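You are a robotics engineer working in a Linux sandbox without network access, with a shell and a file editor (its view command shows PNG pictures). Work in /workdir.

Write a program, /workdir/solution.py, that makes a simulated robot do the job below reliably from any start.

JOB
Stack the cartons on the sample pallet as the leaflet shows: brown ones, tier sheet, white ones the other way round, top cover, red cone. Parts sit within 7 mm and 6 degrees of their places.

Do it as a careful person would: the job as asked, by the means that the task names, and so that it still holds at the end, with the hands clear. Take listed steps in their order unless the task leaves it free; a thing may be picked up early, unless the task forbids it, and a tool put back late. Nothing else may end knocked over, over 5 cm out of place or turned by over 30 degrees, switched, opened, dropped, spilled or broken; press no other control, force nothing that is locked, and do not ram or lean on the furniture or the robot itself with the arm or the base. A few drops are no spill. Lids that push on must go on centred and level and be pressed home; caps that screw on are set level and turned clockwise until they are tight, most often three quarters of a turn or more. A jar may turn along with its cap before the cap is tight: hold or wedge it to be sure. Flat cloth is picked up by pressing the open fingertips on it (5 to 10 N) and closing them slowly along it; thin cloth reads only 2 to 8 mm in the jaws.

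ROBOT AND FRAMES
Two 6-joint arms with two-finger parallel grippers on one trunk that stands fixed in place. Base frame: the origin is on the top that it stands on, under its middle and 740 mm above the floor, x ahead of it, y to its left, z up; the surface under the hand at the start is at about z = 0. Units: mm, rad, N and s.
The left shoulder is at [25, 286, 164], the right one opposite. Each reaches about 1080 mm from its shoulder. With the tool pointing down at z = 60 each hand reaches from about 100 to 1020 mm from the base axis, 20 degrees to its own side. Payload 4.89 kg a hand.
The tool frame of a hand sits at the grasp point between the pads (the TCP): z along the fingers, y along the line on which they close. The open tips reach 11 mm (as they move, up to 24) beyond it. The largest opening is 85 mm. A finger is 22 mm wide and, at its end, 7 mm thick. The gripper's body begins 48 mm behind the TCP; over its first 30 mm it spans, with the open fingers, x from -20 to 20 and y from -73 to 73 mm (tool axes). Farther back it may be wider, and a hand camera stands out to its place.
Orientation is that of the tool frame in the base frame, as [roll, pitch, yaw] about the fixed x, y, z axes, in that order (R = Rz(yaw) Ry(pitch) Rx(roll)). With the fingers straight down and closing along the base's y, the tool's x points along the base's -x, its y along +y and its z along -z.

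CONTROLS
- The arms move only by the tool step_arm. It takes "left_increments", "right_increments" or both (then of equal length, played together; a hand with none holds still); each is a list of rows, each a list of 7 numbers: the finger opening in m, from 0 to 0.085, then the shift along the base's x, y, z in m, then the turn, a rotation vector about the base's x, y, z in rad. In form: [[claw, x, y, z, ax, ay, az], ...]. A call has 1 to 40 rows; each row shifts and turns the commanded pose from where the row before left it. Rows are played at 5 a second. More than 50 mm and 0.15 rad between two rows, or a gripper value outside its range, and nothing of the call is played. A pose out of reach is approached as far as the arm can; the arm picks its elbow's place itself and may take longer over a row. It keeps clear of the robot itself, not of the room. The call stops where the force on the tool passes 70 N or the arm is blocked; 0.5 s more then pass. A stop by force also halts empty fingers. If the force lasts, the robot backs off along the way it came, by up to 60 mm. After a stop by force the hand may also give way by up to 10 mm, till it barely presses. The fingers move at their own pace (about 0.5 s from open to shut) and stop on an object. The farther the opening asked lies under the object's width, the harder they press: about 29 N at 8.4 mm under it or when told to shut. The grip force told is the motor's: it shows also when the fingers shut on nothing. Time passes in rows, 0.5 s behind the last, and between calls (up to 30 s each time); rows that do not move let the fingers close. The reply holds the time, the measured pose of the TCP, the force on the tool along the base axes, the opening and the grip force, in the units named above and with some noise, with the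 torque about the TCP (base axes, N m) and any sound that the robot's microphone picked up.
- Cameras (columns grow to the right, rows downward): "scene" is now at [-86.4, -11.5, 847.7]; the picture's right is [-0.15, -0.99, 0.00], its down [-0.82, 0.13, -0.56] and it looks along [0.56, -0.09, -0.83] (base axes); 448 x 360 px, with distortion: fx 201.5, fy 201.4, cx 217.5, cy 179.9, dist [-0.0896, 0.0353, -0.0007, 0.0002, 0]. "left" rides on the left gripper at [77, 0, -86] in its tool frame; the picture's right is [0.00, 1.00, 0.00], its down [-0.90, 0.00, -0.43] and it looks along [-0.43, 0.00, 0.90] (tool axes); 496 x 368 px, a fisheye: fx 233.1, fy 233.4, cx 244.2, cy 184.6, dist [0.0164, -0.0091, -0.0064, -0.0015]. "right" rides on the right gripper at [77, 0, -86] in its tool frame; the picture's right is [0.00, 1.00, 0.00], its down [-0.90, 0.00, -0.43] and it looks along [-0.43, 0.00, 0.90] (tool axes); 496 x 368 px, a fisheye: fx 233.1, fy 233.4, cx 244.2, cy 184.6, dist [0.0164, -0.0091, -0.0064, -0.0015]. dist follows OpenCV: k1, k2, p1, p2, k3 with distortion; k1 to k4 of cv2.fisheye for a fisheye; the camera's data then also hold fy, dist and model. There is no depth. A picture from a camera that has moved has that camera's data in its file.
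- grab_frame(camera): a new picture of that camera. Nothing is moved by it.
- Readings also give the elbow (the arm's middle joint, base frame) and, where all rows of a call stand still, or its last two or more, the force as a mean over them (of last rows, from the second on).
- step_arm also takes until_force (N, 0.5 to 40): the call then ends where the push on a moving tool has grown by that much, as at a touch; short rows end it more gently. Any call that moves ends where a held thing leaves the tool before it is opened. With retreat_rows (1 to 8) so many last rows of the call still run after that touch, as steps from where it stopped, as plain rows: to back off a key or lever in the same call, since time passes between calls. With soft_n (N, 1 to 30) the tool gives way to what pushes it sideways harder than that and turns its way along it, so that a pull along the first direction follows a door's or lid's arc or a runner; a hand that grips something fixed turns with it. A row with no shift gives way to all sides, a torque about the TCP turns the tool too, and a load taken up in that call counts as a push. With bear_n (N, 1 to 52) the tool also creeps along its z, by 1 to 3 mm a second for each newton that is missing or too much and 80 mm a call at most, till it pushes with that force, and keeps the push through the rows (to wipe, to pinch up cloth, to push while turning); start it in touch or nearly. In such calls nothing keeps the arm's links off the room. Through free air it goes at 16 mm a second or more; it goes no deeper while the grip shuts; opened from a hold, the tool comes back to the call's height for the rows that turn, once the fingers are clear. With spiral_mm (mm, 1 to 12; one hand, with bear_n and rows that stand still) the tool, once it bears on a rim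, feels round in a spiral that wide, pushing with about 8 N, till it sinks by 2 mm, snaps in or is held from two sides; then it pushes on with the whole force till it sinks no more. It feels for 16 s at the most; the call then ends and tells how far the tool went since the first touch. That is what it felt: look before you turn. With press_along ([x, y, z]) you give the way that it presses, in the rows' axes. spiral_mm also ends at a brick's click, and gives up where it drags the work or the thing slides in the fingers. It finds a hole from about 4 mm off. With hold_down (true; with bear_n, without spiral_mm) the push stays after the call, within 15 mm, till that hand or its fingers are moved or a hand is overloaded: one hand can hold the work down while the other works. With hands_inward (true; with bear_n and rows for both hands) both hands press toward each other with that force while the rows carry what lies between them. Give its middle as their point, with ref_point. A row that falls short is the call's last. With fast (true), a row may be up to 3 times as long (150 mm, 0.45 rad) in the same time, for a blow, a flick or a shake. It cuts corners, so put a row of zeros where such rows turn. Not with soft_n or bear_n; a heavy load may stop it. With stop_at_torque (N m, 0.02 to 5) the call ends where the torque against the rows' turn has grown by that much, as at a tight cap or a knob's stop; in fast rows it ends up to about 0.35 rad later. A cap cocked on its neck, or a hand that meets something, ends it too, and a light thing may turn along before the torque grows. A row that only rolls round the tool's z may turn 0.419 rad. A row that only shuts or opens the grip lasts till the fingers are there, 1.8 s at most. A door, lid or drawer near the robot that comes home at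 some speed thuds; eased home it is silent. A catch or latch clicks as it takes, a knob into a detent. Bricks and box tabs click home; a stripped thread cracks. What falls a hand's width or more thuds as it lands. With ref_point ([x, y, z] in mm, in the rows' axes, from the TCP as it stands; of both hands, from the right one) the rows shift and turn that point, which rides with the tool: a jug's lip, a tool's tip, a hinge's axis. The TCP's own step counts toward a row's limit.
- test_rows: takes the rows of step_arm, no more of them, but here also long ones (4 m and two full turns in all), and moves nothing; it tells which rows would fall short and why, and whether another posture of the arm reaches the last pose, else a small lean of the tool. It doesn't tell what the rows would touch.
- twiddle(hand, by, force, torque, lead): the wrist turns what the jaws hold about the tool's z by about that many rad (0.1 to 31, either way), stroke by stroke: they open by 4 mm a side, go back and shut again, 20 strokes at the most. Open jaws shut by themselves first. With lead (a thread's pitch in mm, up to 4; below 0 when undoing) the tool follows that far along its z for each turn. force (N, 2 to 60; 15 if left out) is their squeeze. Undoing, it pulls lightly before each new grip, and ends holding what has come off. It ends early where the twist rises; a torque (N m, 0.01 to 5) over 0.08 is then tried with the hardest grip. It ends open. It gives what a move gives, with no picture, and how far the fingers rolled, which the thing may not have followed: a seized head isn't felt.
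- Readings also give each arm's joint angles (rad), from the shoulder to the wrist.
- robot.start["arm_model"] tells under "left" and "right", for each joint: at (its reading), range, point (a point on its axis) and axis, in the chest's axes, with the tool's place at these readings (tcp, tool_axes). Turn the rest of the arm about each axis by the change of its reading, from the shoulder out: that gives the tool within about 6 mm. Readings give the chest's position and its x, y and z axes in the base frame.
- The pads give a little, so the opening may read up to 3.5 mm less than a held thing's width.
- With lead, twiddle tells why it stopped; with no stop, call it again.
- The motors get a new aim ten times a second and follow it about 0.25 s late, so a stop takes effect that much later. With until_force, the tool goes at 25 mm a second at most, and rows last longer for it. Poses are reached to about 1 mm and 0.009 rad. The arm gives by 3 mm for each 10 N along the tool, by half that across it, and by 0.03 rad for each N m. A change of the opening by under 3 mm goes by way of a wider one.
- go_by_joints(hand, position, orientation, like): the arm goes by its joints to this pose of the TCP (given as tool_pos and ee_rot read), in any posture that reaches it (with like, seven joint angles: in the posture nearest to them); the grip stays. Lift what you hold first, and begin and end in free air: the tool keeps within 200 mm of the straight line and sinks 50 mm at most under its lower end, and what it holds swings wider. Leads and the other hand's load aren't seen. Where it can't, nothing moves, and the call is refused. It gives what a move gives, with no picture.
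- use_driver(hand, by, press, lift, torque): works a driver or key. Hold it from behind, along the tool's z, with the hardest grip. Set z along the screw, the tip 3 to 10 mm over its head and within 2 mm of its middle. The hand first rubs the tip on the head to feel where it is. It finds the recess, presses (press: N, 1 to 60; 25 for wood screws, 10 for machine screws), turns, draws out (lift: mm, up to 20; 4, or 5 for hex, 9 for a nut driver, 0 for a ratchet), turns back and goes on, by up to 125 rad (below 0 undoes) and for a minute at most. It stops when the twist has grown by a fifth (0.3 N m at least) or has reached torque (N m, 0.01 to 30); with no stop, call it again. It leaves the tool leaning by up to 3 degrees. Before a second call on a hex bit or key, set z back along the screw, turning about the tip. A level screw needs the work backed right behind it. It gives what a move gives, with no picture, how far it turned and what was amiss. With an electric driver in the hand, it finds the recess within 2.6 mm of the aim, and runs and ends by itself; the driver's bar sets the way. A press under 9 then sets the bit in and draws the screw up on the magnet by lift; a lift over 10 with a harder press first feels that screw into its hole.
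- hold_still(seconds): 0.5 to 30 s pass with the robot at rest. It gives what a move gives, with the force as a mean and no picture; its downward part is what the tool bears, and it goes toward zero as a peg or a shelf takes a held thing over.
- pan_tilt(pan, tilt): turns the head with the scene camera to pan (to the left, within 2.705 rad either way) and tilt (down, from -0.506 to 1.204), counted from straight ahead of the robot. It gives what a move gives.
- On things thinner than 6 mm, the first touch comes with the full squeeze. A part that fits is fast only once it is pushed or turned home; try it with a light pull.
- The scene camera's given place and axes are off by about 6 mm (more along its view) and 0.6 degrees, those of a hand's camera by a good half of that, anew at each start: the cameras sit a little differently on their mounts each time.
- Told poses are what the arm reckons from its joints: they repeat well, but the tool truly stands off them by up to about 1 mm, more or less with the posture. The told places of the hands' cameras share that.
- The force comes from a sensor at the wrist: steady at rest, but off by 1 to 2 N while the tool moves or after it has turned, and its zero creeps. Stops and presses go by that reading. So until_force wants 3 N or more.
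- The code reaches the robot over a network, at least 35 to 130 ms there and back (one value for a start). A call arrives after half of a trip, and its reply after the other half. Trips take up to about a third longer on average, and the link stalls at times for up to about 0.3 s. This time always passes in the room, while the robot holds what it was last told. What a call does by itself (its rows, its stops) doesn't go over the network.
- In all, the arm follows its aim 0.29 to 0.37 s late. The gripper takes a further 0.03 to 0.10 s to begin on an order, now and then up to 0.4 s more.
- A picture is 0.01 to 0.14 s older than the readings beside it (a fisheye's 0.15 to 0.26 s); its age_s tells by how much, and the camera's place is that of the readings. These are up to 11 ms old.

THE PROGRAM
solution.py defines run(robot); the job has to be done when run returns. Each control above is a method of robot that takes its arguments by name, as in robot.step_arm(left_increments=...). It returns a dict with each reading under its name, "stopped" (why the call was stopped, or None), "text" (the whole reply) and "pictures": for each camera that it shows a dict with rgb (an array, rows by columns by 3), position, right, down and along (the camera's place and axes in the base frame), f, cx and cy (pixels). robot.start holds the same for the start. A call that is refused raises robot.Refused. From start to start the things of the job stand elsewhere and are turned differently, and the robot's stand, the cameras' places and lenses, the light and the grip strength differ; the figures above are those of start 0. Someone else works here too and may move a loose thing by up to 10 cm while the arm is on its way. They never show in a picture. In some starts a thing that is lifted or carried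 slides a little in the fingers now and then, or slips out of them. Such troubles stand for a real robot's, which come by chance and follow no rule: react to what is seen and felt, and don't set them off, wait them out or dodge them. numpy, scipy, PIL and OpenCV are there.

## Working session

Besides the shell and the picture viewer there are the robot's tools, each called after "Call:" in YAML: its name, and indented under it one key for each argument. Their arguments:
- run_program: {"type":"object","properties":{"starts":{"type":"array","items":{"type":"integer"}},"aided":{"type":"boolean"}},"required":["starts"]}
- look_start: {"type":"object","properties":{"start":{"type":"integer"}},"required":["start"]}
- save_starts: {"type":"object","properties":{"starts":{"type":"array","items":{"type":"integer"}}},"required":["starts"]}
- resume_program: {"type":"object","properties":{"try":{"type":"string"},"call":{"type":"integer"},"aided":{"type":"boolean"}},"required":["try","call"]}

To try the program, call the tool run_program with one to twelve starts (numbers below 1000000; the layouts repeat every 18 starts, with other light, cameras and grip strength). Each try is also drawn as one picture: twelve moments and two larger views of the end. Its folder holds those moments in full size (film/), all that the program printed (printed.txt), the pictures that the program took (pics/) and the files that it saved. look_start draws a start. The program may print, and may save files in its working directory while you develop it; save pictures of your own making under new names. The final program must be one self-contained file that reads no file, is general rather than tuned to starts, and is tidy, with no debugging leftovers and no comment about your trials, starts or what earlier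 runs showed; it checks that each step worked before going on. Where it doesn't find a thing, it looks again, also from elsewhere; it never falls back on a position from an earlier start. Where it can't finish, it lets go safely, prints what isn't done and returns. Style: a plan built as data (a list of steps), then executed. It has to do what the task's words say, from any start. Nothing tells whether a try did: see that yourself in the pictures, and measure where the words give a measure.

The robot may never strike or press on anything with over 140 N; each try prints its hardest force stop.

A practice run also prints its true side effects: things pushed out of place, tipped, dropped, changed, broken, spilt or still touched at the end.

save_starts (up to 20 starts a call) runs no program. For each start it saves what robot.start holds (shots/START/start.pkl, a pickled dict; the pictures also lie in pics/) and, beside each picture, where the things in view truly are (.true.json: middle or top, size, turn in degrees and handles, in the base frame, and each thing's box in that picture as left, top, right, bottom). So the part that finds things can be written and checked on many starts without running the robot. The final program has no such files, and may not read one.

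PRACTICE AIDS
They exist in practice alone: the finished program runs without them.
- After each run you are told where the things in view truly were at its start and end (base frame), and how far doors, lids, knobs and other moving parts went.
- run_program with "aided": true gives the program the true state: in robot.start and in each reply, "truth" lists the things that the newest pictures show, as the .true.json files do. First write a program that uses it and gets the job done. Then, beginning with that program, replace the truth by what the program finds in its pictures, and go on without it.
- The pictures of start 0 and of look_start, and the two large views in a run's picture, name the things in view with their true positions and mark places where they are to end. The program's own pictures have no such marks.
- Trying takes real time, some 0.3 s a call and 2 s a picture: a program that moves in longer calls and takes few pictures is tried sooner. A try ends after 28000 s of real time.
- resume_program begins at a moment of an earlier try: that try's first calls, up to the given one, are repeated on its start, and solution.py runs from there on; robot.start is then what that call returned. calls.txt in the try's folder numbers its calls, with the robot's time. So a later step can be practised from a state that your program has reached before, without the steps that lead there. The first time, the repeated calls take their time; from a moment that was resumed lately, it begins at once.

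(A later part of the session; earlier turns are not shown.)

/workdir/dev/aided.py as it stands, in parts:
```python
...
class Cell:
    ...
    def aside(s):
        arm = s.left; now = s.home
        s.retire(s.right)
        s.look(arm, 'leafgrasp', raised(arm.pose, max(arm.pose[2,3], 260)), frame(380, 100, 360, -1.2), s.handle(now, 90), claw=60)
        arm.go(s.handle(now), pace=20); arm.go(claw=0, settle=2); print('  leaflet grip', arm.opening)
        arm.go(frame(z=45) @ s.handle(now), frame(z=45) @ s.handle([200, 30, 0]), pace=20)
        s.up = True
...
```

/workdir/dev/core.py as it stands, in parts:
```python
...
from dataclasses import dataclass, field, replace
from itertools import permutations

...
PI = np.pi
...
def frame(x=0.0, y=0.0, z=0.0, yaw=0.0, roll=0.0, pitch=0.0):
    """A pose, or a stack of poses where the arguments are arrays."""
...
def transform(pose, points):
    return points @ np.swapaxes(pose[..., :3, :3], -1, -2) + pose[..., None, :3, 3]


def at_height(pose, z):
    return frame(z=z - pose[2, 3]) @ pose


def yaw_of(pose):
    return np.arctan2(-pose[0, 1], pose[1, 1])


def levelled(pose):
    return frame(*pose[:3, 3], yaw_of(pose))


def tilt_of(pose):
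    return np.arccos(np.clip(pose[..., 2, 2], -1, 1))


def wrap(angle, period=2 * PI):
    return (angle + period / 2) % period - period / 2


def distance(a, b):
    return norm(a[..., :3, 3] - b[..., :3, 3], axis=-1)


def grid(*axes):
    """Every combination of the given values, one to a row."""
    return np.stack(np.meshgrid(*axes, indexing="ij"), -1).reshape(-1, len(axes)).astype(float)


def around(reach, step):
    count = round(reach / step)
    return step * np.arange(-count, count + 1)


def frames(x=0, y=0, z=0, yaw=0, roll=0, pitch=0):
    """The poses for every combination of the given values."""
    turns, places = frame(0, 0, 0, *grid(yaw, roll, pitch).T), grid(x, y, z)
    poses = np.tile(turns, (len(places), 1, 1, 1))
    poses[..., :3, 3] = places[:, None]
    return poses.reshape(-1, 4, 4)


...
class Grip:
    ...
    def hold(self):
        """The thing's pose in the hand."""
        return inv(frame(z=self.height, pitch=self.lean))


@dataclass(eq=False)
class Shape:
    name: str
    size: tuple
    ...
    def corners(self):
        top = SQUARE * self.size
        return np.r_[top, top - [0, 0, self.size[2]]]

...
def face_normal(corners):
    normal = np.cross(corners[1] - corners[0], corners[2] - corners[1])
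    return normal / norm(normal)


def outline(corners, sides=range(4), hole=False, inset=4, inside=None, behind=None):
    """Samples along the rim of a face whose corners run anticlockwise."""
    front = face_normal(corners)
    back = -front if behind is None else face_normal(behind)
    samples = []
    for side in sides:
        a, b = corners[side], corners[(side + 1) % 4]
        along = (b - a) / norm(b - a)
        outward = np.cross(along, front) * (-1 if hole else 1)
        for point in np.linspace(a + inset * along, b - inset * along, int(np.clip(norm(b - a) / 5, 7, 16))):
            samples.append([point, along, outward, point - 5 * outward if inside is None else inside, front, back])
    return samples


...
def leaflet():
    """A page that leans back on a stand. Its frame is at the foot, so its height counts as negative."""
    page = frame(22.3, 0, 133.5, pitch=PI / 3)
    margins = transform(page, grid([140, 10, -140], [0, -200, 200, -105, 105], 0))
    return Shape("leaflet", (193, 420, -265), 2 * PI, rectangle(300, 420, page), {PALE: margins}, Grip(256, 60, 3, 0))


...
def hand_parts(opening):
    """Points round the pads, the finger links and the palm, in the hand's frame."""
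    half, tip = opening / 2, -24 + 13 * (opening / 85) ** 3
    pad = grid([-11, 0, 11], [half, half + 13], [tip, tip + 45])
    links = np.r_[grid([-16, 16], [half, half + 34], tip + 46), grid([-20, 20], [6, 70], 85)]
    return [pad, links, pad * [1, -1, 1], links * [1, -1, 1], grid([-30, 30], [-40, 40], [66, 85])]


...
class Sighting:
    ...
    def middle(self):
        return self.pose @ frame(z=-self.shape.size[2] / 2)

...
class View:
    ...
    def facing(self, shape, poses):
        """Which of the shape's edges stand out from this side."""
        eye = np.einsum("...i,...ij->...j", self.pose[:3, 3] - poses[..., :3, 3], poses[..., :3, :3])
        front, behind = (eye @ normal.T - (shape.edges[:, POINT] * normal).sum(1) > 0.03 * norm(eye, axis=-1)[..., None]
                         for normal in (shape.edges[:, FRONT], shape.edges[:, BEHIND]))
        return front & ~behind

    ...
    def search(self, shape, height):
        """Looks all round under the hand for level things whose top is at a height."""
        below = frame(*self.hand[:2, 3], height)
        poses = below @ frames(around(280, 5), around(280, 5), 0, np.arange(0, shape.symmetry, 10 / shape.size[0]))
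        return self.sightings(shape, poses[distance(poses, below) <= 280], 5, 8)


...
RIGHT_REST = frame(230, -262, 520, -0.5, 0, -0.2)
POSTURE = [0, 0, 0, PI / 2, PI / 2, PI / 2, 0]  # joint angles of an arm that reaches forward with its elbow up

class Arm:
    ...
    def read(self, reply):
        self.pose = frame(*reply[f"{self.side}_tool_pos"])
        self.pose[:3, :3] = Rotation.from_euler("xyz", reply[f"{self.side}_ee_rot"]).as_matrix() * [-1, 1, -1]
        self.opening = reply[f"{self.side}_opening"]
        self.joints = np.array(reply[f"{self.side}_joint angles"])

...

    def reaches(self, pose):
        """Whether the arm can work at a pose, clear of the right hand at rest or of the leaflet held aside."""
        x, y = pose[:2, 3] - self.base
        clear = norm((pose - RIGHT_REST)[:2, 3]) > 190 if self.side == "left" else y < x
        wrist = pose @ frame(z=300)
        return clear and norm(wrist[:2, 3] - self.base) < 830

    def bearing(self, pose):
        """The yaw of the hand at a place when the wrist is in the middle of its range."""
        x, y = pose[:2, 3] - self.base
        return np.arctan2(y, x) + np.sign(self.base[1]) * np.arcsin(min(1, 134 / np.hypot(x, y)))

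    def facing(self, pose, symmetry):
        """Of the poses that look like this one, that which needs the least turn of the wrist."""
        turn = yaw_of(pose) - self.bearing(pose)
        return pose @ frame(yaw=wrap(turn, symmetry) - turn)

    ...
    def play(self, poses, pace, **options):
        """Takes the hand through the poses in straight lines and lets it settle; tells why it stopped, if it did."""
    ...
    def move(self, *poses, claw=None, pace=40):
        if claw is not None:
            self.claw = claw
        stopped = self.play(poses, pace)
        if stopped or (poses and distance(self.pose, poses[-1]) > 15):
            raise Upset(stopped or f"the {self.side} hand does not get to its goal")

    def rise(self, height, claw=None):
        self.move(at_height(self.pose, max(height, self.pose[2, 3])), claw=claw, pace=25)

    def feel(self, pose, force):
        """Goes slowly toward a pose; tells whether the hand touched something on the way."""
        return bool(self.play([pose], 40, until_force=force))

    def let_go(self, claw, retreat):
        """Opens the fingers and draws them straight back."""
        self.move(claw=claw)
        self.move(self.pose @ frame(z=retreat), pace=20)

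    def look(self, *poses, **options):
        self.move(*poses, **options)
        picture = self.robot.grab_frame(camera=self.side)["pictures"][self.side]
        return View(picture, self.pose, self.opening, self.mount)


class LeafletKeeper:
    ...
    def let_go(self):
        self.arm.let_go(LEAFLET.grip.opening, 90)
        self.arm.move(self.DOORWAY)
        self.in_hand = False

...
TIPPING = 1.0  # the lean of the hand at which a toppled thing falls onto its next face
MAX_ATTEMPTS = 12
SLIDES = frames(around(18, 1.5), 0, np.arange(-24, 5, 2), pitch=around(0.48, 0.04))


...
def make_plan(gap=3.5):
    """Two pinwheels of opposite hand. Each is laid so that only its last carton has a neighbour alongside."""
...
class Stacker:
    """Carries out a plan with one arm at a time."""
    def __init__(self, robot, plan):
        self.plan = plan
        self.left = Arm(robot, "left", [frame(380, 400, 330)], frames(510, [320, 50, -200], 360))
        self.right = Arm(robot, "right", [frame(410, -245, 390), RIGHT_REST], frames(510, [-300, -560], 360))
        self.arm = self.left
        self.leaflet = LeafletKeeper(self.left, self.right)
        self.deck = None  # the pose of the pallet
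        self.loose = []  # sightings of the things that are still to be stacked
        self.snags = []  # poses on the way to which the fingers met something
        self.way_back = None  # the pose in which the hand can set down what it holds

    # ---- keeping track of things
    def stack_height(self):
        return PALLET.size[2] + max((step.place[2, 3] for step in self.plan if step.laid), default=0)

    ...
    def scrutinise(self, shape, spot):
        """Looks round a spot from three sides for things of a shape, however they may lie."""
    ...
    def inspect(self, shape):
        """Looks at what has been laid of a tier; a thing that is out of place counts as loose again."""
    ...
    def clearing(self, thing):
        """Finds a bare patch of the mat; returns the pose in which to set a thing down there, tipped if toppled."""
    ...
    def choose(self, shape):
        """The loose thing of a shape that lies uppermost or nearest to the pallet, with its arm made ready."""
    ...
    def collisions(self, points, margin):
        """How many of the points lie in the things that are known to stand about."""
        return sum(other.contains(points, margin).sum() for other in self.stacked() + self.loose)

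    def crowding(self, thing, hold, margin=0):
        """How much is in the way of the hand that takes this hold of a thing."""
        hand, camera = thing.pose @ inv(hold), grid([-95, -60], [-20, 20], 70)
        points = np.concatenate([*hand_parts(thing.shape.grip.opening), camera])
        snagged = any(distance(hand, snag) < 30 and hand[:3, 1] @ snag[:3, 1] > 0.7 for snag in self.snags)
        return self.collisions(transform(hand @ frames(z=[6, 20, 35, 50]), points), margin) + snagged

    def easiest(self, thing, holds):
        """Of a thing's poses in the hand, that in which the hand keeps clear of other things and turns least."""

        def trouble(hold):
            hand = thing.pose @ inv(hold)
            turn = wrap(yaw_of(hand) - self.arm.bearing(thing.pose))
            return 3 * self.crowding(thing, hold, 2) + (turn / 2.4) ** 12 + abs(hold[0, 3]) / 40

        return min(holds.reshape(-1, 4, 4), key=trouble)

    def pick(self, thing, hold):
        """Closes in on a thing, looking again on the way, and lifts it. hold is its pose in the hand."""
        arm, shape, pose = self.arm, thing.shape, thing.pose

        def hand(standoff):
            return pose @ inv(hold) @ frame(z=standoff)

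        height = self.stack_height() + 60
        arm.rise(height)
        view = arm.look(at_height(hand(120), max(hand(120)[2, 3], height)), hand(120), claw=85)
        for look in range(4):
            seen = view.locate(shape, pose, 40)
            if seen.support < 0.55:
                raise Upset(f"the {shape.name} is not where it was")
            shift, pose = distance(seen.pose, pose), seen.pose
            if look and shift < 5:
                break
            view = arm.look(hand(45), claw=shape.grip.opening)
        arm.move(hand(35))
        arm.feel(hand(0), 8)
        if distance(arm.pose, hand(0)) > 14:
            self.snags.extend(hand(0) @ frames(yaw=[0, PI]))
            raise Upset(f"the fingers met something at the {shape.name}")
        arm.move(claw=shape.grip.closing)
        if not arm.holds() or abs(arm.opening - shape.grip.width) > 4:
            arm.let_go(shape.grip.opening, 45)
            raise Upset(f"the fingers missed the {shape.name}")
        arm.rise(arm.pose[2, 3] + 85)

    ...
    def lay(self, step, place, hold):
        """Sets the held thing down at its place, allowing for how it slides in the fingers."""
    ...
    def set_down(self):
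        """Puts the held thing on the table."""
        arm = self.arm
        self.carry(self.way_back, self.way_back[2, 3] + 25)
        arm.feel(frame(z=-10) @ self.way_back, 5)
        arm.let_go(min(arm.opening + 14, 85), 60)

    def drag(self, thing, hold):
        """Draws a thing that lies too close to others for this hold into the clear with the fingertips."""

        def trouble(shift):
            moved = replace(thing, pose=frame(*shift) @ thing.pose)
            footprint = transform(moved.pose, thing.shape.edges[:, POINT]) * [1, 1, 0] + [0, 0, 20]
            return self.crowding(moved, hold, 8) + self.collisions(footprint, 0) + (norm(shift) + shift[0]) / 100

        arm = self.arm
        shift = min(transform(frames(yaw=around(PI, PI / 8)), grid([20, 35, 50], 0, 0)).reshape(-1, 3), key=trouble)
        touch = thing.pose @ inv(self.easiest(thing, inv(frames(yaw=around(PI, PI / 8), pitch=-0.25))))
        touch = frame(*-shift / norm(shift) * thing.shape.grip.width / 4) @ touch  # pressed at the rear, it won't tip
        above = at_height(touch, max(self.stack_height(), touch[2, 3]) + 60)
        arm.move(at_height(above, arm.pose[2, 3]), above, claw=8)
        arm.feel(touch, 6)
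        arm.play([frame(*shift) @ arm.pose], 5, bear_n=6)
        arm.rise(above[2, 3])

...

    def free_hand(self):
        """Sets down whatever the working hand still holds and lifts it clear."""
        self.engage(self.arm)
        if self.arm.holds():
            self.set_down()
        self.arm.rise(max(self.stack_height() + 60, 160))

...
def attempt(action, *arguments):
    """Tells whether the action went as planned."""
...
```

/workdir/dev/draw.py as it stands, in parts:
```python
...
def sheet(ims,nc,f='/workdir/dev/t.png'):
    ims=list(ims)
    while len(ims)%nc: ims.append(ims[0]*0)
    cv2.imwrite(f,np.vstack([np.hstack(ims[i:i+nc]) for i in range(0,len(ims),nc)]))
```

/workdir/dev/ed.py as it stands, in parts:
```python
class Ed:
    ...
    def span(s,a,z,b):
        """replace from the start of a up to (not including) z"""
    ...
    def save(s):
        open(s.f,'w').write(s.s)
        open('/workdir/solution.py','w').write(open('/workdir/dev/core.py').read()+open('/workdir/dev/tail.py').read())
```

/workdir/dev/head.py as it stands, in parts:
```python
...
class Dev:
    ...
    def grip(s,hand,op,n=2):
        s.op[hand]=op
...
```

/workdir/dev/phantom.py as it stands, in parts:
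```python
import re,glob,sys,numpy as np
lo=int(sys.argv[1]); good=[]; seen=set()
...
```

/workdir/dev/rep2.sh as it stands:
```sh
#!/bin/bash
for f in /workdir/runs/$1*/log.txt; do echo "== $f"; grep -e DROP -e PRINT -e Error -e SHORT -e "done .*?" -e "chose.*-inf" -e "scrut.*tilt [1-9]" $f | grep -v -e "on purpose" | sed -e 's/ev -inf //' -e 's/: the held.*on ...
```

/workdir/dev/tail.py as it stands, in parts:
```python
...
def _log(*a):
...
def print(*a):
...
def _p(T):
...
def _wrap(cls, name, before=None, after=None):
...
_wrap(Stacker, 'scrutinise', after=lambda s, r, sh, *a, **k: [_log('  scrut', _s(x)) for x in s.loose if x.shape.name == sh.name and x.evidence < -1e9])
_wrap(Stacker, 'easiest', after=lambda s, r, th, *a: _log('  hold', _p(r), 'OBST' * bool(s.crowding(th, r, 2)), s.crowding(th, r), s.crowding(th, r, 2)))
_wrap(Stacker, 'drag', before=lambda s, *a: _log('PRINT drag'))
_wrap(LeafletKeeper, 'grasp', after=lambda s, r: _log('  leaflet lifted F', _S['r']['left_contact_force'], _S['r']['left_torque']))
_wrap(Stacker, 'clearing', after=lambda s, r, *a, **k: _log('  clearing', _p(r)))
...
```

```bash
cd /workdir && cp dev/core.py solution.py; dev/rep2.sh 043 | grep -v -e scrut -e "chose.*tilt 0$" | cut -c1-100; python3 dev/phantom.py 43
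```

```text
== /workdir/runs/043_start139/log.txt
 108 c49 DROP at [597.6, -3.4, 175]
 127 c61 chose left brown/foot-1 [661 44 49 -65 0 -0] sup 0.90 ERR [ 1 1 -0 0] tilt 90
 414 c179 DROP at [508.6, -204.4, 139]
 430 c188 chose right tier sheet [ 504 -267 68 -1 34 -0 ] sup 0.91 ERR [-0 1 0 -0] tilt 35
 588 c275 DROP at [594.1, -37.6, 235]
 606 c287 chose left white/foot-1 [660 36 49 -81 1 -0] sup 0.84 ERR [ 1 1 -0 -180 ] tilt 90
 791 c345 DROP at [506.4, -93.0, 233]
 811 c357 chose left white/foot-1 [496 10 72 6 1 -0] sup 0.78 ERR [ 1 2 -0 -0] tilt 90
 985 c415 DROP at [521.3, -149.6, 218]
1001 c424 chose left top cover [500 -77 163 -20 -10 -12 ] sup 0.89 ERR [1 0 0 0] tilt 16
1070 c460 DROP at [495.3, -67.6, 257]
1130 c488 Done: the pallet is stacked.
== /workdir/runs/043_start140/log.txt
 300 c149 DROP at [509.4, -244.8, 178]
 317 c158 chose right white/foot-1 [ 578 -293 55 161 18 -0] sup 0.80 ERR [ 0 -0 -1 -0] tilt 71
 484 c214 DROP at [538.8, -293.5, 235]
 502 c226 chose right white/foot-1 [ 496 -393 60 140 9 6] sup 0.82 ERR [ -1 -0 -0 178] tilt 81
 741 c313 DROP at [504.1, -93.7, 234]
 761 c325 chose left white/foot-1 [496 7 73 9 -0 0] sup 0.75 ERR [-1 -1 0 0] tilt 90
 933 c383 DROP at [512.4, -128.4, 219]
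1087 c448 Upset: no top cover is to be seen
1222 c507 chose left top cover [494 -37 119 130 42 47] sup 0.86 ERR [-0 -1 0 -0] tilt 60
1308 c552 Done: the pallet is stacked.
== /workdir/runs/043_start141/log.txt
 195 c89 DROP at [617.2, -213.1, 176]
 213 c101 chose right brown [ 657 -219 75 -162 -7 -21] sup 0.77 ERR [-0 0 0 -2] tilt 23
 332 c157 DROP at [501.2, -233.5, 139]
 346 c166 chose right tier sheet [ 488 -316 25 -0 10 0] sup 0.96 ERR [-0 0 -0 -0] tilt 10
 408 c202 DROP at [454.1, -265.0, 180]
 424 c211 chose right white/foot-1 [ 462 -289 49 176 0 -0] sup 0.81 ERR [ -0 0 -0 180 ] tilt 90
 424 c211 drag
 481 c222 chose right white/foot-1 [ 443 -295 49 -0 -0 -0] sup 0.73 ERR [ 0 0 -0 -0 ] tilt 90
 481 c222 drag
 537 c233 chose right white/foot-1 [ 411 -295 49 -179 0 0] sup 0.82 ERR [ -0 0 -0 -179] tilt 90
 759 c320 DROP at [592.6, -23.8, 233]
 777 c332 chose left white [606 24 66 -55 -14 7] sup 0.89 ERR [-0 -0 0 2] tilt 17
 868 c370 DROP at [504.8, -94.0, 233]
 887 c382 chose left white/foot-1 [504 -4 57 -4 26 0] sup 0.75 ERR [-0 0 1 -0] tilt 64
 887 c382 drag
 945 c393 chose left white/foot-1 [504 -4 57 -3 24 0] sup 0.77 ERR [-0 -0 0 0] tilt 65
 945 c393 drag
1004 c404 chose left white/foot-1 [503 -3 57 -3 25 -0] sup 0.76 ERR [-0 -0 -0 0] tilt 64
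1004 c404 drag
1061 c415 chose left white/foot-1 [503 -3 57 -4 24 0] sup 0.77 ERR [ 0 -0 0 -0] tilt 64
1061 c415 drag
1119 c426 chose left white/foot-1 [503 -3 57 -4 24 -0] sup 0.75 ERR [ 0 -1 -0 -0] tilt 64
1119 c426 drag
1177 c437 chose left white/foot-1 [501 -2 57 -4 25 0] sup 0.77 ERR [ 0 -0 0 -0] tilt 64
1177 c437 drag
1235 c448 chose left white/foot-1 [501 -0 58 -5 29 -0] sup 0.75 ERR [-0 -0 1 0 ] tilt 61
1235 c448 drag
1294 c459 chose left white/foot-1 [502 -0 57 -5 30 0] sup 0.75 ERR [-0 -0 0 -0] tilt 61
1294 c459 drag
1388 c473 Not done: white 4, top cover, red cone
== /workdir/runs/043_start142/log.txt
 234 c109 DROP at [505.6, -207.5, 175]
 253 c121 chose right brown/foot-1 [ 525 -290 50 161 0 -0] sup 0.85 ERR [ 0 -0 0 -0] tilt 90
 300 c132 Upset: the fingers met something at the brown
 318 c143 chose right brown/foot-1 [ 525 -290 49 161 0 -0] sup 0.83 ERR [ 0 -0 -0 -0] tilt 90
 318 c143 drag
 375 c154 chose right brown/foot-1 [ 559 -289 49 161 -0 -0] sup 0.87 ERR [ 0 -0 -0 -0] tilt 90
 375 c154 drag
 432 c165 chose right brown/foot-1 [ 598 -288 49 162 0 -0] sup 0.88 ERR [ 0 -0 -1 -0] tilt 90
 582 c221 DROP at [500.6, -234.2, 153]
 597 c230 chose right tier sheet [ 470 -317 25 -0 10 0] sup 0.96 ERR [-0 -1 -0 -0] tilt 10
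 695 c286 DROP at [535.2, -263.2, 234]
 713 c298 chose right white/foot-1 [ 529 -276 49 -7 -0 0] sup 0.72 ERR [ 0 -0 -0 -0] tilt 90
 713 c298 drag
 759 c302 SHORT [ 516 -309 205 60 -0 -14] [ 518 -308 210 60 -0 -14]
 773 c309 chose right white/foot-1 [ 522 -296 49 -3 -0 -0] sup 0.77 ERR [ 0 -1 -0 -0] tilt 90
 773 c309 drag
 833 c320 chose right white/foot-1 [ 514 -296 49 -0 0 -0] sup 0.77 ERR [ 0 -0 -0 -0] tilt 90
 833 c320 drag
 879 c324 SHORT [ 482 -309 205 44 -0 -14] [ 484 -308 210 44 -0 -15]
 893 c331 chose right white/foot-1 [ 512 -296 49 -0 0 0] sup 0.76 ERR [ 0 -0 -1 -0] tilt 90
 893 c331 drag
 938 c335 SHORT [ 494 -304 205 44 -0 -14] [ 496 -303 210 45 -0 -14]
 952 c342 chose right white/foot-1 [ 511 -296 48 -0 0 0] sup 0.76 ERR [ 0 -0 -1 -0] tilt 90
 952 c342 drag
1011 c353 chose right white/foot-1 [ 508 -296 49 -0 0 0] sup 0.76 ERR [ 0 -0 -0 -0] tilt 90
1011 c353 drag
1056 c357 SHORT [ 489 -304 205 44 0 -14] [ 491 -303 210 44 -0 -14]
1070 c364 chose right white/foot-1 [ 506 -296 49 -0 0 0] sup 0.78 ERR [ 0 -0 -0 -0] tilt 90
1070 c364 drag
1115 c368 SHORT [ 487 -304 205 44 0 -14] [ 490 -304 210 44 -0 -14]
1129 c375 chose right white/foot-1 [ 503 -296 49 -0 0 0] sup 0.76 ERR [ 0 -0 -0 -0] tilt 90
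1129 c375 drag
1174 c379 SHORT [ 470 -309 205 44 0 -14] [ 472 -308 210 44 -0 -14]
1253 c400 Not done: white 2, white carton 3, white carton 4, top cover, red cone
== /workdir/runs/043_start143/log.txt
 264 c129 DROP at [507.8, -205.4, 140]
 279 c138 chose right tier sheet [ 492 -315 25 179 -10 -0 ] sup 0.92 ERR [ 0 0 -0 -0] tilt 10
 428 c225 DROP at [597.6, -39.8, 235]
 530 c269 DROP at [513.2, -66.7, 233]
 550 c281 chose left white [518 -47 60 -0 31 0] sup 0.70 ERR [-0 -0 0 -0] tilt 33
 550 c281 drag
 606 c292 chose left white [517 -47 60 179 -31 -0] sup 0.67 ERR [-0 -0 0 -0] tilt 33
 606 c292 drag
 663 c303 chose left white [518 -47 61 179 -31 -0] sup 0.67 ERR [-0 -0 0 -0] tilt 33
 663 c303 drag
 719 c314 chose left white [518 -47 60 -0 31 0] sup 0.67 ERR [-0 -0 0 -0] tilt 33
 719 c314 drag
 776 c325 chose left white [ 518 -47 60 -179 -31 -0] sup 0.67 ERR [-0 -0 -0 0] tilt 33
 776 c325 drag
 832 c336 chose left white [518 -47 60 -0 31 0] sup 0.68 ERR [-0 -0 -0 -0 ] tilt 33
 832 c336 drag
 889 c347 chose left white [518 -47 60 -0 31 0] sup 0.67 ERR [-0 -0 -0 -0] tilt 33
 889 c347 drag
 946 c358 chose left white [518 -47 60 179 -31 -0] sup 0.68 ERR [-0 -0 0 -0] tilt 33
 946 c358 drag
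1038 c372 Not done: white 4, top cover, red cone
== /workdir/runs/043_start144/log.txt
 76 c29 DROP at [499.0, -146.2, 139]
 181 c76 DROP at [546.8, -144.1, 175]
 201 c88 chose left brown/foot-1 [571 -61 51 1 0 0] sup 0.86 ERR [ -0 -0 1 179] tilt 90
 467 c192 DROP at [550.7, -293.6, 175]
 487 c204 chose right brown [ 571 -338 61 -14 16 0] sup 0.85 ERR [ 0 -0 0 -0] tilt 17
 575 c240 DROP at [492.3, -281.8, 139]
 591 c249 chose right tier sheet [ 489 -366 25 0 10 -0] sup 0.93 ERR [-0 0 -0 0] tilt 10
 685 c305 DROP at [546.5, -258.3, 233]
 704 c317 drag
 876 c371 DROP at [576.9, -173.6, 233]
 988 c421 DROP at [531.1, -32.1, 233]
1009 c433 chose left white [ 541 14 66 -168 -0 -12] sup 0.90 ERR [-0 -0 0 -0] tilt 13
1102 c471 DROP at [511.1, -182.4, 217]
1119 c480 chose left top cover [ 485 -138 164 154 8 11] sup 0.90 ERR [ 0 -1 -0 -0] tilt 14
1203 c525 Done: the pallet is stacked.
043_start139 c17 loose white carton [ 629 -434   55   11    0    0] 0.73 [-16  33   0   0]
77 [0.67  0.67  0.67  0.692 0.76  0.81  0.87 ]
```

```bash
cd /workdir && python3 - <<'E'
import re,glob,numpy as np
D=[];n=0
for f in sorted(glob.glob('runs/*/log.txt')):
    t=open(f).read()
    if 'DROP' in t: continue
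    m=re.search(r'calib pallet \[(.*?)\]',t)
    if not m: continue
    n+=1; c=np.array(m[1].split()[:2],float)
    for m in re.finditer(r'STOP.*held thing left.*?\[(.*?)\]',t):
        p=np.array(m[1].split(','),float); D.append(int(np.abs(p[:2]-c).max()))
print(n,'tries',len(D),'slips; distance from pallet centre:',sorted(D))
import pickle,sys,cv2
sys.path.insert(0,'dev'); import draw
ims=[]
for s in (141,142,143):
    P=pickle.load(open(f'runs/043_start{s}/pics.pkl','rb'))
    k=[i for i,p in enumerate(P) if p['tag']=='scrutinise'][-2]
    ims.append(P[k]['rgb'][:,:,::-1])
draw.sheet(ims,3)
E
```

```text
63 tries 27 slips; distance from pallet centre: [85, 130, 142, 153, 155, 161, 164, 176, 179, 197, 209, 230, 233, 256, 260, 267, 275, 290, 312, 313, 315, 321, 333, 346, 356, 396, 439]
```

View /workdir/dev/t.png

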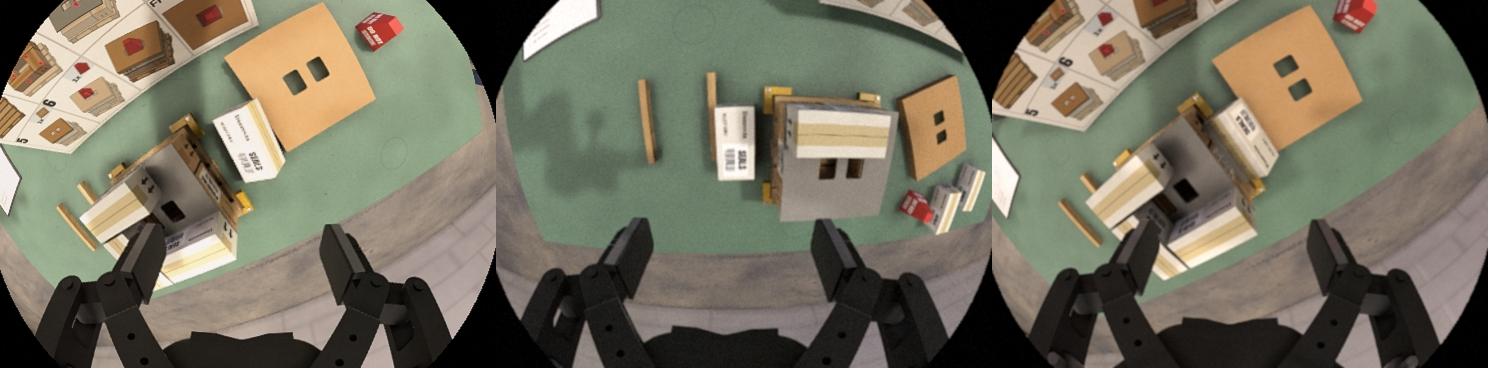

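```bash
cd /workdir && cp dev/core.py dev/core_v5.py && python3 - <<'E'
import sys
sys.path.insert(0,'/workdir/dev'); from ed import Ed
e=Ed()
e.rep('from itertools import permutations','from itertools import permutations, product')
e.rep('''        return inv(frame(z=self.height, pitch=self.lean))
''','''        return inv(frame(z=self.height, pitch=self.lean))

    def opening_for(self, hold):
        """A thing that is taken aslant needs more room between the fingers."""
        return self.opening + 16 * abs(hold[1, 2])
''')
e.rep('''SLIDES = frames(around(18, 1.5), 0, np.arange(-24, 5, 2), pitch=around(0.48, 0.04))
''','''SLIDES = frames(around(18, 1.5), 0, np.arange(-24, 5, 2), pitch=around(0.48, 0.04))  # of a thing in the fingers
SLANTS = frame(z=-11) @ frames(roll=around(0.4, 0.2), pitch=around(0.4, 0.4)) @ frame(z=11)  # of a makeshift grip
''')
e.rep('''        self.snags = []  # poses on the way to which the fingers met something
''','''        self.snags = []  # poses on the way to which the fingers met something
        self.tugs = []  # from where and in which direction things have been dragged
''')
e.rep('''        points = np.concatenate([*hand_parts(thing.shape.grip.opening), camera])
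        snagged = any(distance(hand, snag) < 30 and hand[:3, 1] @ snag[:3, 1] > 0.7 for snag in self.snags)
        return self.collisions(transform(hand @ frames(z=[6, 20, 35, 50]), points), margin) + snagged
''','''        points = np.concatenate([*hand_parts(thing.shape.grip.opening_for(hold)), camera])
        swept = transform(hand @ frames(z=[6, 20, 35, 50]), points)
        snagged = any(distance(hand, snag) < 30 and norm((hand - snag)[:3, :3]) < 0.4 for snag in self.snags)
        return self.collisions(swept, margin) + snagged + (self.arm.stretch(hand) > REACH + 40)
''')
e.span('''    def easiest(self, thing, holds):''','''    def pick(self''','''    def easiest(self, thing, holds, slants=(frame(),)):
        """The slant and the hold with which the hand keeps clear of other things and turns least."""

        def trouble(choice):
            slant, hold = choice
            turn = wrap(yaw_of(thing.pose @ inv(hold)) - self.arm.bearing(thing.pose))
            strain = (turn / 2.4) ** 12 + abs(hold[0, 3]) / 40 + 3 * tilt_of(slant)
            return 3 * self.crowding(thing, slant @ hold, 2) + strain

        return min(product(slants, holds), key=trouble)

''')
e.rep('''        arm, shape, pose = self.arm, thing.shape, thing.pose

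''','''        arm, shape, pose = self.arm, thing.shape, thing.pose
        opening = shape.grip.opening_for(hold)

''')
e.rep('''view = arm.look(hand(45), claw=shape.grip.opening)''','''view = arm.look(hand(45), claw=opening)''')
e.rep('''        if not arm.holds() or abs(arm.opening - shape.grip.width) > 4:
            arm.let_go(shape.grip.opening, 45)
''','''        if not arm.holds() or abs(arm.opening - shape.grip.width) > 4 + 2 * (opening - shape.grip.opening):
            arm.let_go(opening, 45)
''')
e.span('''    def drag(self, thing, hold):''','''    def free_hand(self''','''    def relocate(self, thing, slant, hold):
        """Takes a thing to a bare patch of the mat; a toppled one is tipped toward standing there."""
        upright = thing.shape.foot is None
        self.way_back = self.clearing(thing) @ inv(thing.shape.grip.hold() if upright else hold)
        self.pick(thing, slant @ hold)
        self.set_down()

    def drag(self, thing, holds):
        """Draws a thing along with the fingertips, to where there is room for one of the holds."""
        arm, shape = self.arm, thing.shape
        thing = Sighting(shape, levelled(thing.middle()) @ frame(z=shape.size[2] / 2))
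        footprint = transform(at_height(thing.pose, 20), grid(around(0.5, 0.125), around(0.5, 0.125), 0) * shape.size)

        def trouble(shift):
            moved = Sighting(shape, frame(*shift) @ thing.pose)
            in_vain = any(distance(start, thing.pose) < 20 and way @ unit(shift) > 0.9 for start, way in self.tugs)
            barred = in_vain or not (arm.reaches(moved.pose) and 370 < moved.pose[0, 3] < 700)
            crowding = min(self.crowding(moved, hold, 8) for hold in holds)
            bumps = self.collisions(footprint + np.linspace(shift / 6, shift, 6)[:, None], 0) / 6
            return 100 * barred + min(crowding, 20) + bumps + (norm(shift) + shift[0] / 2) / 50

        shifts = transform(frames(yaw=yaw_of(thing.pose) + COMPASS), grid([25, 40, 60, 90, 120, 150], 0, 0))
        shift = min(shifts.reshape(-1, 3), key=trouble)
        self.tugs.append((thing.pose, unit(shift)))
        _, hold = self.easiest(thing, inv(frames(yaw=COMPASS, pitch=-0.25)))
        touch = frame(*-unit(shift) * shape.grip.width / 4) @ thing.pose @ inv(hold)  # pressed there, it won't tip
        above = at_height(touch, max(self.stack_height(), touch[2, 3]) + 60)
        arm.move(at_height(above, arm.pose[2, 3]), above, claw=8)
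        arm.feel(touch, 6)
        arm.play([frame(*shift) @ arm.pose], 5, bear_n=6)
        arm.rise(above[2, 3])

    def stack(self, step):
        """Fetches a thing and lays it in its place. One that is hemmed in or toppled is only put right."""
        thing = self.choose(step.shape)
        self.loose.remove(thing)
        arm, shape = self.arm, thing.shape
        place = arm.facing(self.deck @ step.place, step.shape.symmetry)
        # Beside a neighbour, a finger finds room only in the hollow of the pinwheel, off the carton's middle.
        offsets = np.array([12 * step.neighbour.done, 24, 36] if step.neighbour and shape.foot != 0 else 0)
        holds = frames(-offsets * (inv(place) @ self.deck @ step.place)[0, 0]) @ shape.grip.hold()
        turns = frames(yaw=np.arange(0, 2 * PI, PI if shape.foot else shape.symmetry))
        holds = (holds[:, None] @ turns).reshape(-1, 4, 4)
        square, hold = self.easiest(thing, holds)
        slant, makeshift = self.easiest(thing, holds, SLANTS)
        on_pallet = np.abs((inv(self.deck) @ thing.pose)[:2, 3]).max() < 95
        leaning = tilt_of(thing.pose) > 0.06
        hemmed_in = (step.attempts > 1 or leaning) and self.crowding(thing, hold)
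        if hemmed_in and not self.crowding(thing, slant @ makeshift):
            self.relocate(thing, slant, makeshift)
        elif hemmed_in and not on_pallet:
            self.drag(thing, holds)
        elif shape.foot is not None:
            self.relocate(thing, square, hold)
        else:
            squared = hold @ frame(yaw=-yaw_of(hold))
            spot = self.clearing(thing) if on_pallet or leaning else thing.pose
            self.way_back = arm.facing(spot, shape.symmetry) @ inv(squared)
            self.pick(thing, hold)
            self.lay(step, place, squared)
            self.inspect(step.shape)
            return
        self.scrutinise(step.shape, arm.pose)

''')
e.span('''    def reaches(self, pose):''','''    def bearing(self''','''    def stretch(self, pose):
        """How far the wrist is from the arm's axis while the hand comes in to a pose."""
        return norm((pose @ frame(z=300))[:2, 3] - self.base)

    def reaches(self, pose):
        """Whether the arm can work at a pose, clear of the right hand at rest or of the leaflet held aside."""
        x, y = pose[:2, 3] - self.base
        clear = norm((pose - RIGHT_REST)[:2, 3]) > 190 if self.side == "left" else y < x
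        return clear and self.stretch(pose) < REACH

''')
e.rep('''POSTURE = [0, 0, 0, PI''','''REACH = 830
POSTURE = [0, 0, 0, PI''')
e.rep('''def grid(*axes):''','''def unit(vector):
    return vector / norm(vector)


def grid(*axes):''')
e.rep('''    normal = np.cross(corners[1] - corners[0], corners[2] - corners[1])
    return normal / norm(normal)
''','''    return unit(np.cross(corners[1] - corners[0], corners[2] - corners[1]))
''')
e.rep('along = (b - a) / norm(b - a)','along = unit(b - a)')
e.rep('''MAX_ATTEMPTS = 12
''','''MAX_ATTEMPTS = 14
COMPASS = np.arange(16) * PI / 8
''')
e.save()
t=open('/workdir/dev/tail.py').read()
a=t.index("_wrap(Stacker, 'easiest'"); b=t.index("_wrap(LeafletKeeper, 'grasp'")
t=t[:a]+'''_wrap(Stacker, 'easiest', after=lambda s, r, th, *a: _log('  hold', _p(r[0] @ r[1]), 'OBST' * bool(s.crowding(th, r[0] @ r[1], 2)), s.crowding(th, r[0] @ r[1]), s.crowding(th, r[0] @ r[1], 2)))
_wrap(Stacker, 'drag', after=lambda s, r, *a: _log('PRINT drag', (s.tugs[-1][1][:2] * 100).round(), 'to', s.arm.pose[:2, 3]))
_wrap(Stacker, 'relocate', before=lambda s, th, sl, h: tilt_of(sl) > .1 and _log('PRINT slant', _p(sl @ h)))
_wrap(Stacker, 'set_down', before=lambda s: _log('  set_down op', s.arm.opening))
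'''+t[b:]
open('/workdir/dev/tail.py','w').write(t)
E
awk 'length>120' dev/core.py
cat > dev/resume.py <<'E'

# rebuilds the program's state at a moment of an earlier practice run
def _resume(robot):
    robot.r.start.setdefault('arm_model', _ST['arm_model'])
    s = Stacker(robot, make_plan()); s.deck = frame(*_ST['deck'], 36)
    for a in (s.left, s.right): a.mount = np.array(_ST['mount'][a.side]); a.calibrated = True
    st = min(_ST['cases'], key=lambda c: abs(c['clock'] - robot.start['clock']))
    s.deck = frame(*st['deck'], 36)
    for a in (s.left, s.right): a.mount = np.array(st['mount'][a.side])
    for p in s.plan[:st['n']]: p.done = p.laid = True
    s.loose = [Sighting(globals()[n], frame(x, y, globals()[n].size[2], np.radians(a))) for n, x, y, a in st['loose']]
    s.arm = getattr(s, st['arm']); s.leaflet.pose = frame(200, 30, 58) if st['arm'] == 'right' else frame(245, -80)
    if st['arm'] == 'right': s.left.claw = 0
    step = s.plan[st['n']]; step.attempts = 2; ok = True
    s.scrutinise(step.shape, s.arm.pose)
    while not step.done and step.attempts < 9:
        step.attempts += 1
        ok = attempt(s.stack if ok else s.recover, step)
    print('Done' if step.done else 'Not done')
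    raise SystemExit('practice stub')
_run = _resume
E
python3 - <<'E'
import pickle
cases=[]
for s,clock,n,arm,loose in ((141,887,8,'left',[('COVER',465,85,0),('CONE',440,291,14)]),(142,713,6,'right',[('COVER',460,112,117)]),(143,550,8,'left',[('COVER',480,80,89),('CONE',434,243,38)])):
    P=pickle.load(open(f'/workdir/runs/043_start{s}/pics.pkl','rb'))
    cases.append(dict(clock=clock,n=n,arm=arm,loose=loose,deck=(520,-150),mount={c:[p for p in P if p['cam']==c][-1]['mount'].tolist() for c in('left','right')}))
st=dict(cases=cases,arm_model=pickle.load(open('/workdir/shots/0/start.pkl','rb'))['arm_model'],deck=(520,-150),mount=cases[0]['mount'])
open('/workdir/dev/resume_state.py','w').write('_ST = %r\n'%st)
E
cat dev/core.py dev/tail.py dev/resume_state.py dev/resume.py > solution.py; python3 -c "import solution"; for a in "141 382" "142 298" "143 281"; do set -- $a; sed -n "$2p" runs/043_start$1/calls.txt; done
```

```text
382 887.4 s grab_frame
298 713.9 s grab_frame
281 550.4 s grab_frame
```

Call:
resume_program:
  try: "043_start141"
  call: 381
  aided: true

```text
start 141: the program crashed; ended at 1117 s after 64 calls; force stops 0; side effects: seal carton was dropped, not set down; seal carton was dropped, not set down; seal carton was dropped, not set down; picture: runs/044_start141/film.png
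truly, at the start (base frame, mm): pourer carton middle [681.0, -271.0, 28.0], turned 107.0 degrees; pourer carton middle [675.0, -124.0, 28.0], turned 101.0 degrees; pourer carton middle [660.0, -402.0, 28.0], turned -170.0 degrees; pourer carton middle [686.0, 272.0, 28.0], turned -2.0 degrees; seal carton middle [624.0, 182.0, 28.0], turned 178.0 degrees; seal carton middle [663.0, -613.0, 28.0], turned 95.0 degrees; seal carton middle [573.0, 381.0, 28.0], turned -70.0 degrees; seal carton middle [411.0, -625.0, 28.0], turned -111.0 degrees; small tier sheet middle [465.0, -385.0, 20.0], turned 90.0 degrees; top cover middle [465.0, 85.0, 12.0], turned 90.0 degrees; warning cone middle [440.0, 291.0, 35.0], turned -76.0 degrees; sample pallet middle [520.0, -150.0, 18.0], turned 90.0 degrees; leaflet middle [248.0, -91.0, 133.0], turned 88.0 degrees
truly, at the end (base frame, mm): pourer carton middle [463.0, -124.0, 64.0], turned 90.0 degrees; pourer carton middle [494.0, -207.0, 64.0], turned 180.0 degrees; pourer carton middle [547.0, -94.0, 64.0], turned 0.0 degrees; seal carton middle [577.0, -124.0, 123.0], turned 90.0 degrees; seal carton middle [547.0, -208.0, 123.0], turned -180.0 degrees; seal carton middle [493.0, -93.0, 123.0], turned -180.0 degrees; seal carton middle [464.0, -178.0, 123.0], turned 90.0 degrees; small tier sheet middle [521.0, -151.0, 93.0], turned 90.0 degrees; top cover middle [461.0, 133.0, 12.0], turned 94.0 degrees; warning cone middle [440.0, 291.0, 35.0], turned -76.0 degrees; sample pallet middle [520.0, -150.0, 18.0], turned 90.0 degrees; leaflet middle [249.0, -91.0, 133.0], turned 87.0 degrees
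Done
practice stub
```

Call:
resume_program:
  try: "043_start142"
  call: 297
  aided: true

```text
start 142: the program crashed; ended at 969 s after 75 calls; force stops 0; side effects: load leaflet is still touched; picture: runs/045_start142/film.png
truly, at the start (base frame, mm): pourer carton middle [619.0, -319.0, 28.0], turned -179.0 degrees; pourer carton middle [716.0, -194.0, 28.0], turned -95.0 degrees; pourer carton middle [662.0, -387.0, 28.0], turned -177.0 degrees; pourer carton middle [674.0, -20.0, 28.0], turned 66.0 degrees; seal carton middle [649.0, 194.0, 28.0], turned -178.0 degrees; seal carton middle [699.0, -491.0, 28.0], turned 88.0 degrees; seal carton middle [594.0, 286.0, 28.0], turned -6.0 degrees; seal carton middle [475.0, -546.0, 28.0], turned -36.0 degrees; small tier sheet middle [465.0, -385.0, 20.0], turned 90.0 degrees; top cover middle [460.0, 112.0, 12.0], turned 27.0 degrees; warning cone middle [639.0, 95.0, 35.0], turned -106.0 degrees; leaflet middle [195.0, -139.0, 133.0], turned 88.0 degrees; sample pallet middle [520.0, -150.0, 18.0], turned 90.0 degrees
truly, at the end (base frame, mm): pourer carton middle [547.0, -94.0, 64.0], turned -180.0 degrees; pourer carton middle [576.0, -177.0, 64.0], turned -90.0 degrees; pourer carton middle [493.0, -208.0, 64.0], turned -179.0 degrees; pourer carton middle [463.0, -123.0, 64.0], turned 90.0 degrees; seal carton middle [649.0, 194.0, 28.0], turned -178.0 degrees; seal carton middle [462.0, -177.0, 123.0], turned -90.0 degrees; seal carton middle [594.0, 286.0, 28.0], turned -6.0 degrees; seal carton middle [547.0, -207.0, 123.0], turned -180.0 degrees; small tier sheet middle [520.0, -151.0, 93.0], turned 90.0 degrees; top cover middle [460.0, 112.0, 12.0], turned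 27.0 degrees; warning cone middle [639.0, 95.0, 35.0], turned -106.0 degrees; leaflet middle [200.0, 31.0, 191.0], turned 90.0 degrees; sample pallet middle [520.0, -150.0, 18.0], turned 90.0 degrees; calculator middle [70.0, 270.0, 10.0], turned 78.0 degrees
Done
practice stub
```

Call:
resume_program:
  try: "043_start143"
  call: 280
  aided: true

```text
start 143: the program crashed; ended at 703 s after 44 calls; force stops 0; side effects: none; picture: runs/046_start143/film.png
truly, at the start (base frame, mm): pourer carton middle [655.0, -330.0, 28.0], turned -63.0 degrees; pourer carton middle [666.0, 48.0, 28.0], turned -165.0 degrees; pourer carton middle [469.0, -611.0, 28.0], turned -46.0 degrees; pourer carton middle [672.0, -69.0, 28.0], turned -94.0 degrees; seal carton middle [649.0, 378.0, 28.0], turned -161.0 degrees; seal carton middle [652.0, -503.0, 28.0], turned -172.0 degrees; seal carton middle [658.0, 208.0, 28.0], turned -59.0 degrees; seal carton middle [682.0, -602.0, 28.0], turned 175.0 degrees; small tier sheet middle [465.0, -385.0, 20.0], turned 90.0 degrees; top cover middle [480.0, 80.0, 12.0], turned 179.0 degrees; warning cone middle [434.0, 243.0, 35.0], turned -52.0 degrees; sample pallet middle [520.0, -150.0, 18.0], turned 90.0 degrees; leaflet middle [238.0, -53.0, 133.0], turned 91.0 degrees
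truly, at the end (base frame, mm): pourer carton middle [547.0, -94.0, 64.0], turned 180.0 degrees; pourer carton middle [492.0, -207.0, 64.0], turned 0.0 degrees; pourer carton middle [463.0, -124.0, 64.0], turned -90.0 degrees; seal carton middle [493.0, -94.0, 123.0], turned 0.0 degrees; seal carton middle [463.0, -178.0, 123.0], turned -90.0 degrees; seal carton middle [576.0, -123.0, 123.0], turned -90.0 degrees; seal carton middle [546.0, -208.0, 123.0], turned -180.0 degrees; small tier sheet middle [520.0, -151.0, 93.0], turned 90.0 degrees; top cover middle [480.0, 93.0, 12.0], turned 179.0 degrees; warning cone middle [434.0, 243.0, 35.0], turned -52.0 degrees; sample pallet middle [520.0, -150.0, 18.0], turned 90.0 degrees; leaflet middle [236.0, -54.0, 133.0], turned 91.0 degrees
Done
practice stub
```

```bash
cd /workdir; for n in 044 045 046; do dev/rep2.sh $n | grep -v -e scrut | cut -c1-110; done
```

```text
== /workdir/runs/044_start141/log.txt
 901 c7 chose left white/foot-1 [504 -4 57 -4 26 0] sup 0.74 ERR [-0 0 0 -0 ] tilt 64
 951 c11 drag [100 -7] to [650 -6]
 964 c18 chose left white/foot-1 [505 10 50 -4 0 -0] sup 0.76 ERR [0 0 0 0] tilt 90
1051 c44 chose left white [559 414 56 -74 -1 0] sup 0.86 ERR [-0 -0 0 0] tilt 0
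1117 c64 Done
== /workdir/runs/045_start142/log.txt
 728 c7 chose right white/foot-1 [ 529 -276 49 -7 0 0] sup 0.75 ERR [ 0 -0 -0 -0 ] tilt 90
 728 c7 slant [ -7 7 6 -0 -22 -22]
 815 c31 chose right white/foot-1 [ 456 -526 48 37 0 -0] sup 0.83 ERR [-0 0 -1 -0] tilt 90
 900 c55 chose right white [ 447 -686 54 -139 -2 0 ] sup 0.80 ERR [-0 0 -1 -0] tilt 0
 968 c75 Done
== /workdir/runs/046_start143/log.txt
 564 c7 chose left white [518 -47 61 179 -31 -0] sup 0.65 ERR [ 0 -0 0 -0] tilt 33
 613 c11 drag [-100 0] to [411 -33]
 625 c18 chose left white [402 -47 61 1 29 -0] sup 0.81 ERR [-0 -0 1 0] tilt 31
 703 c44 Done
```

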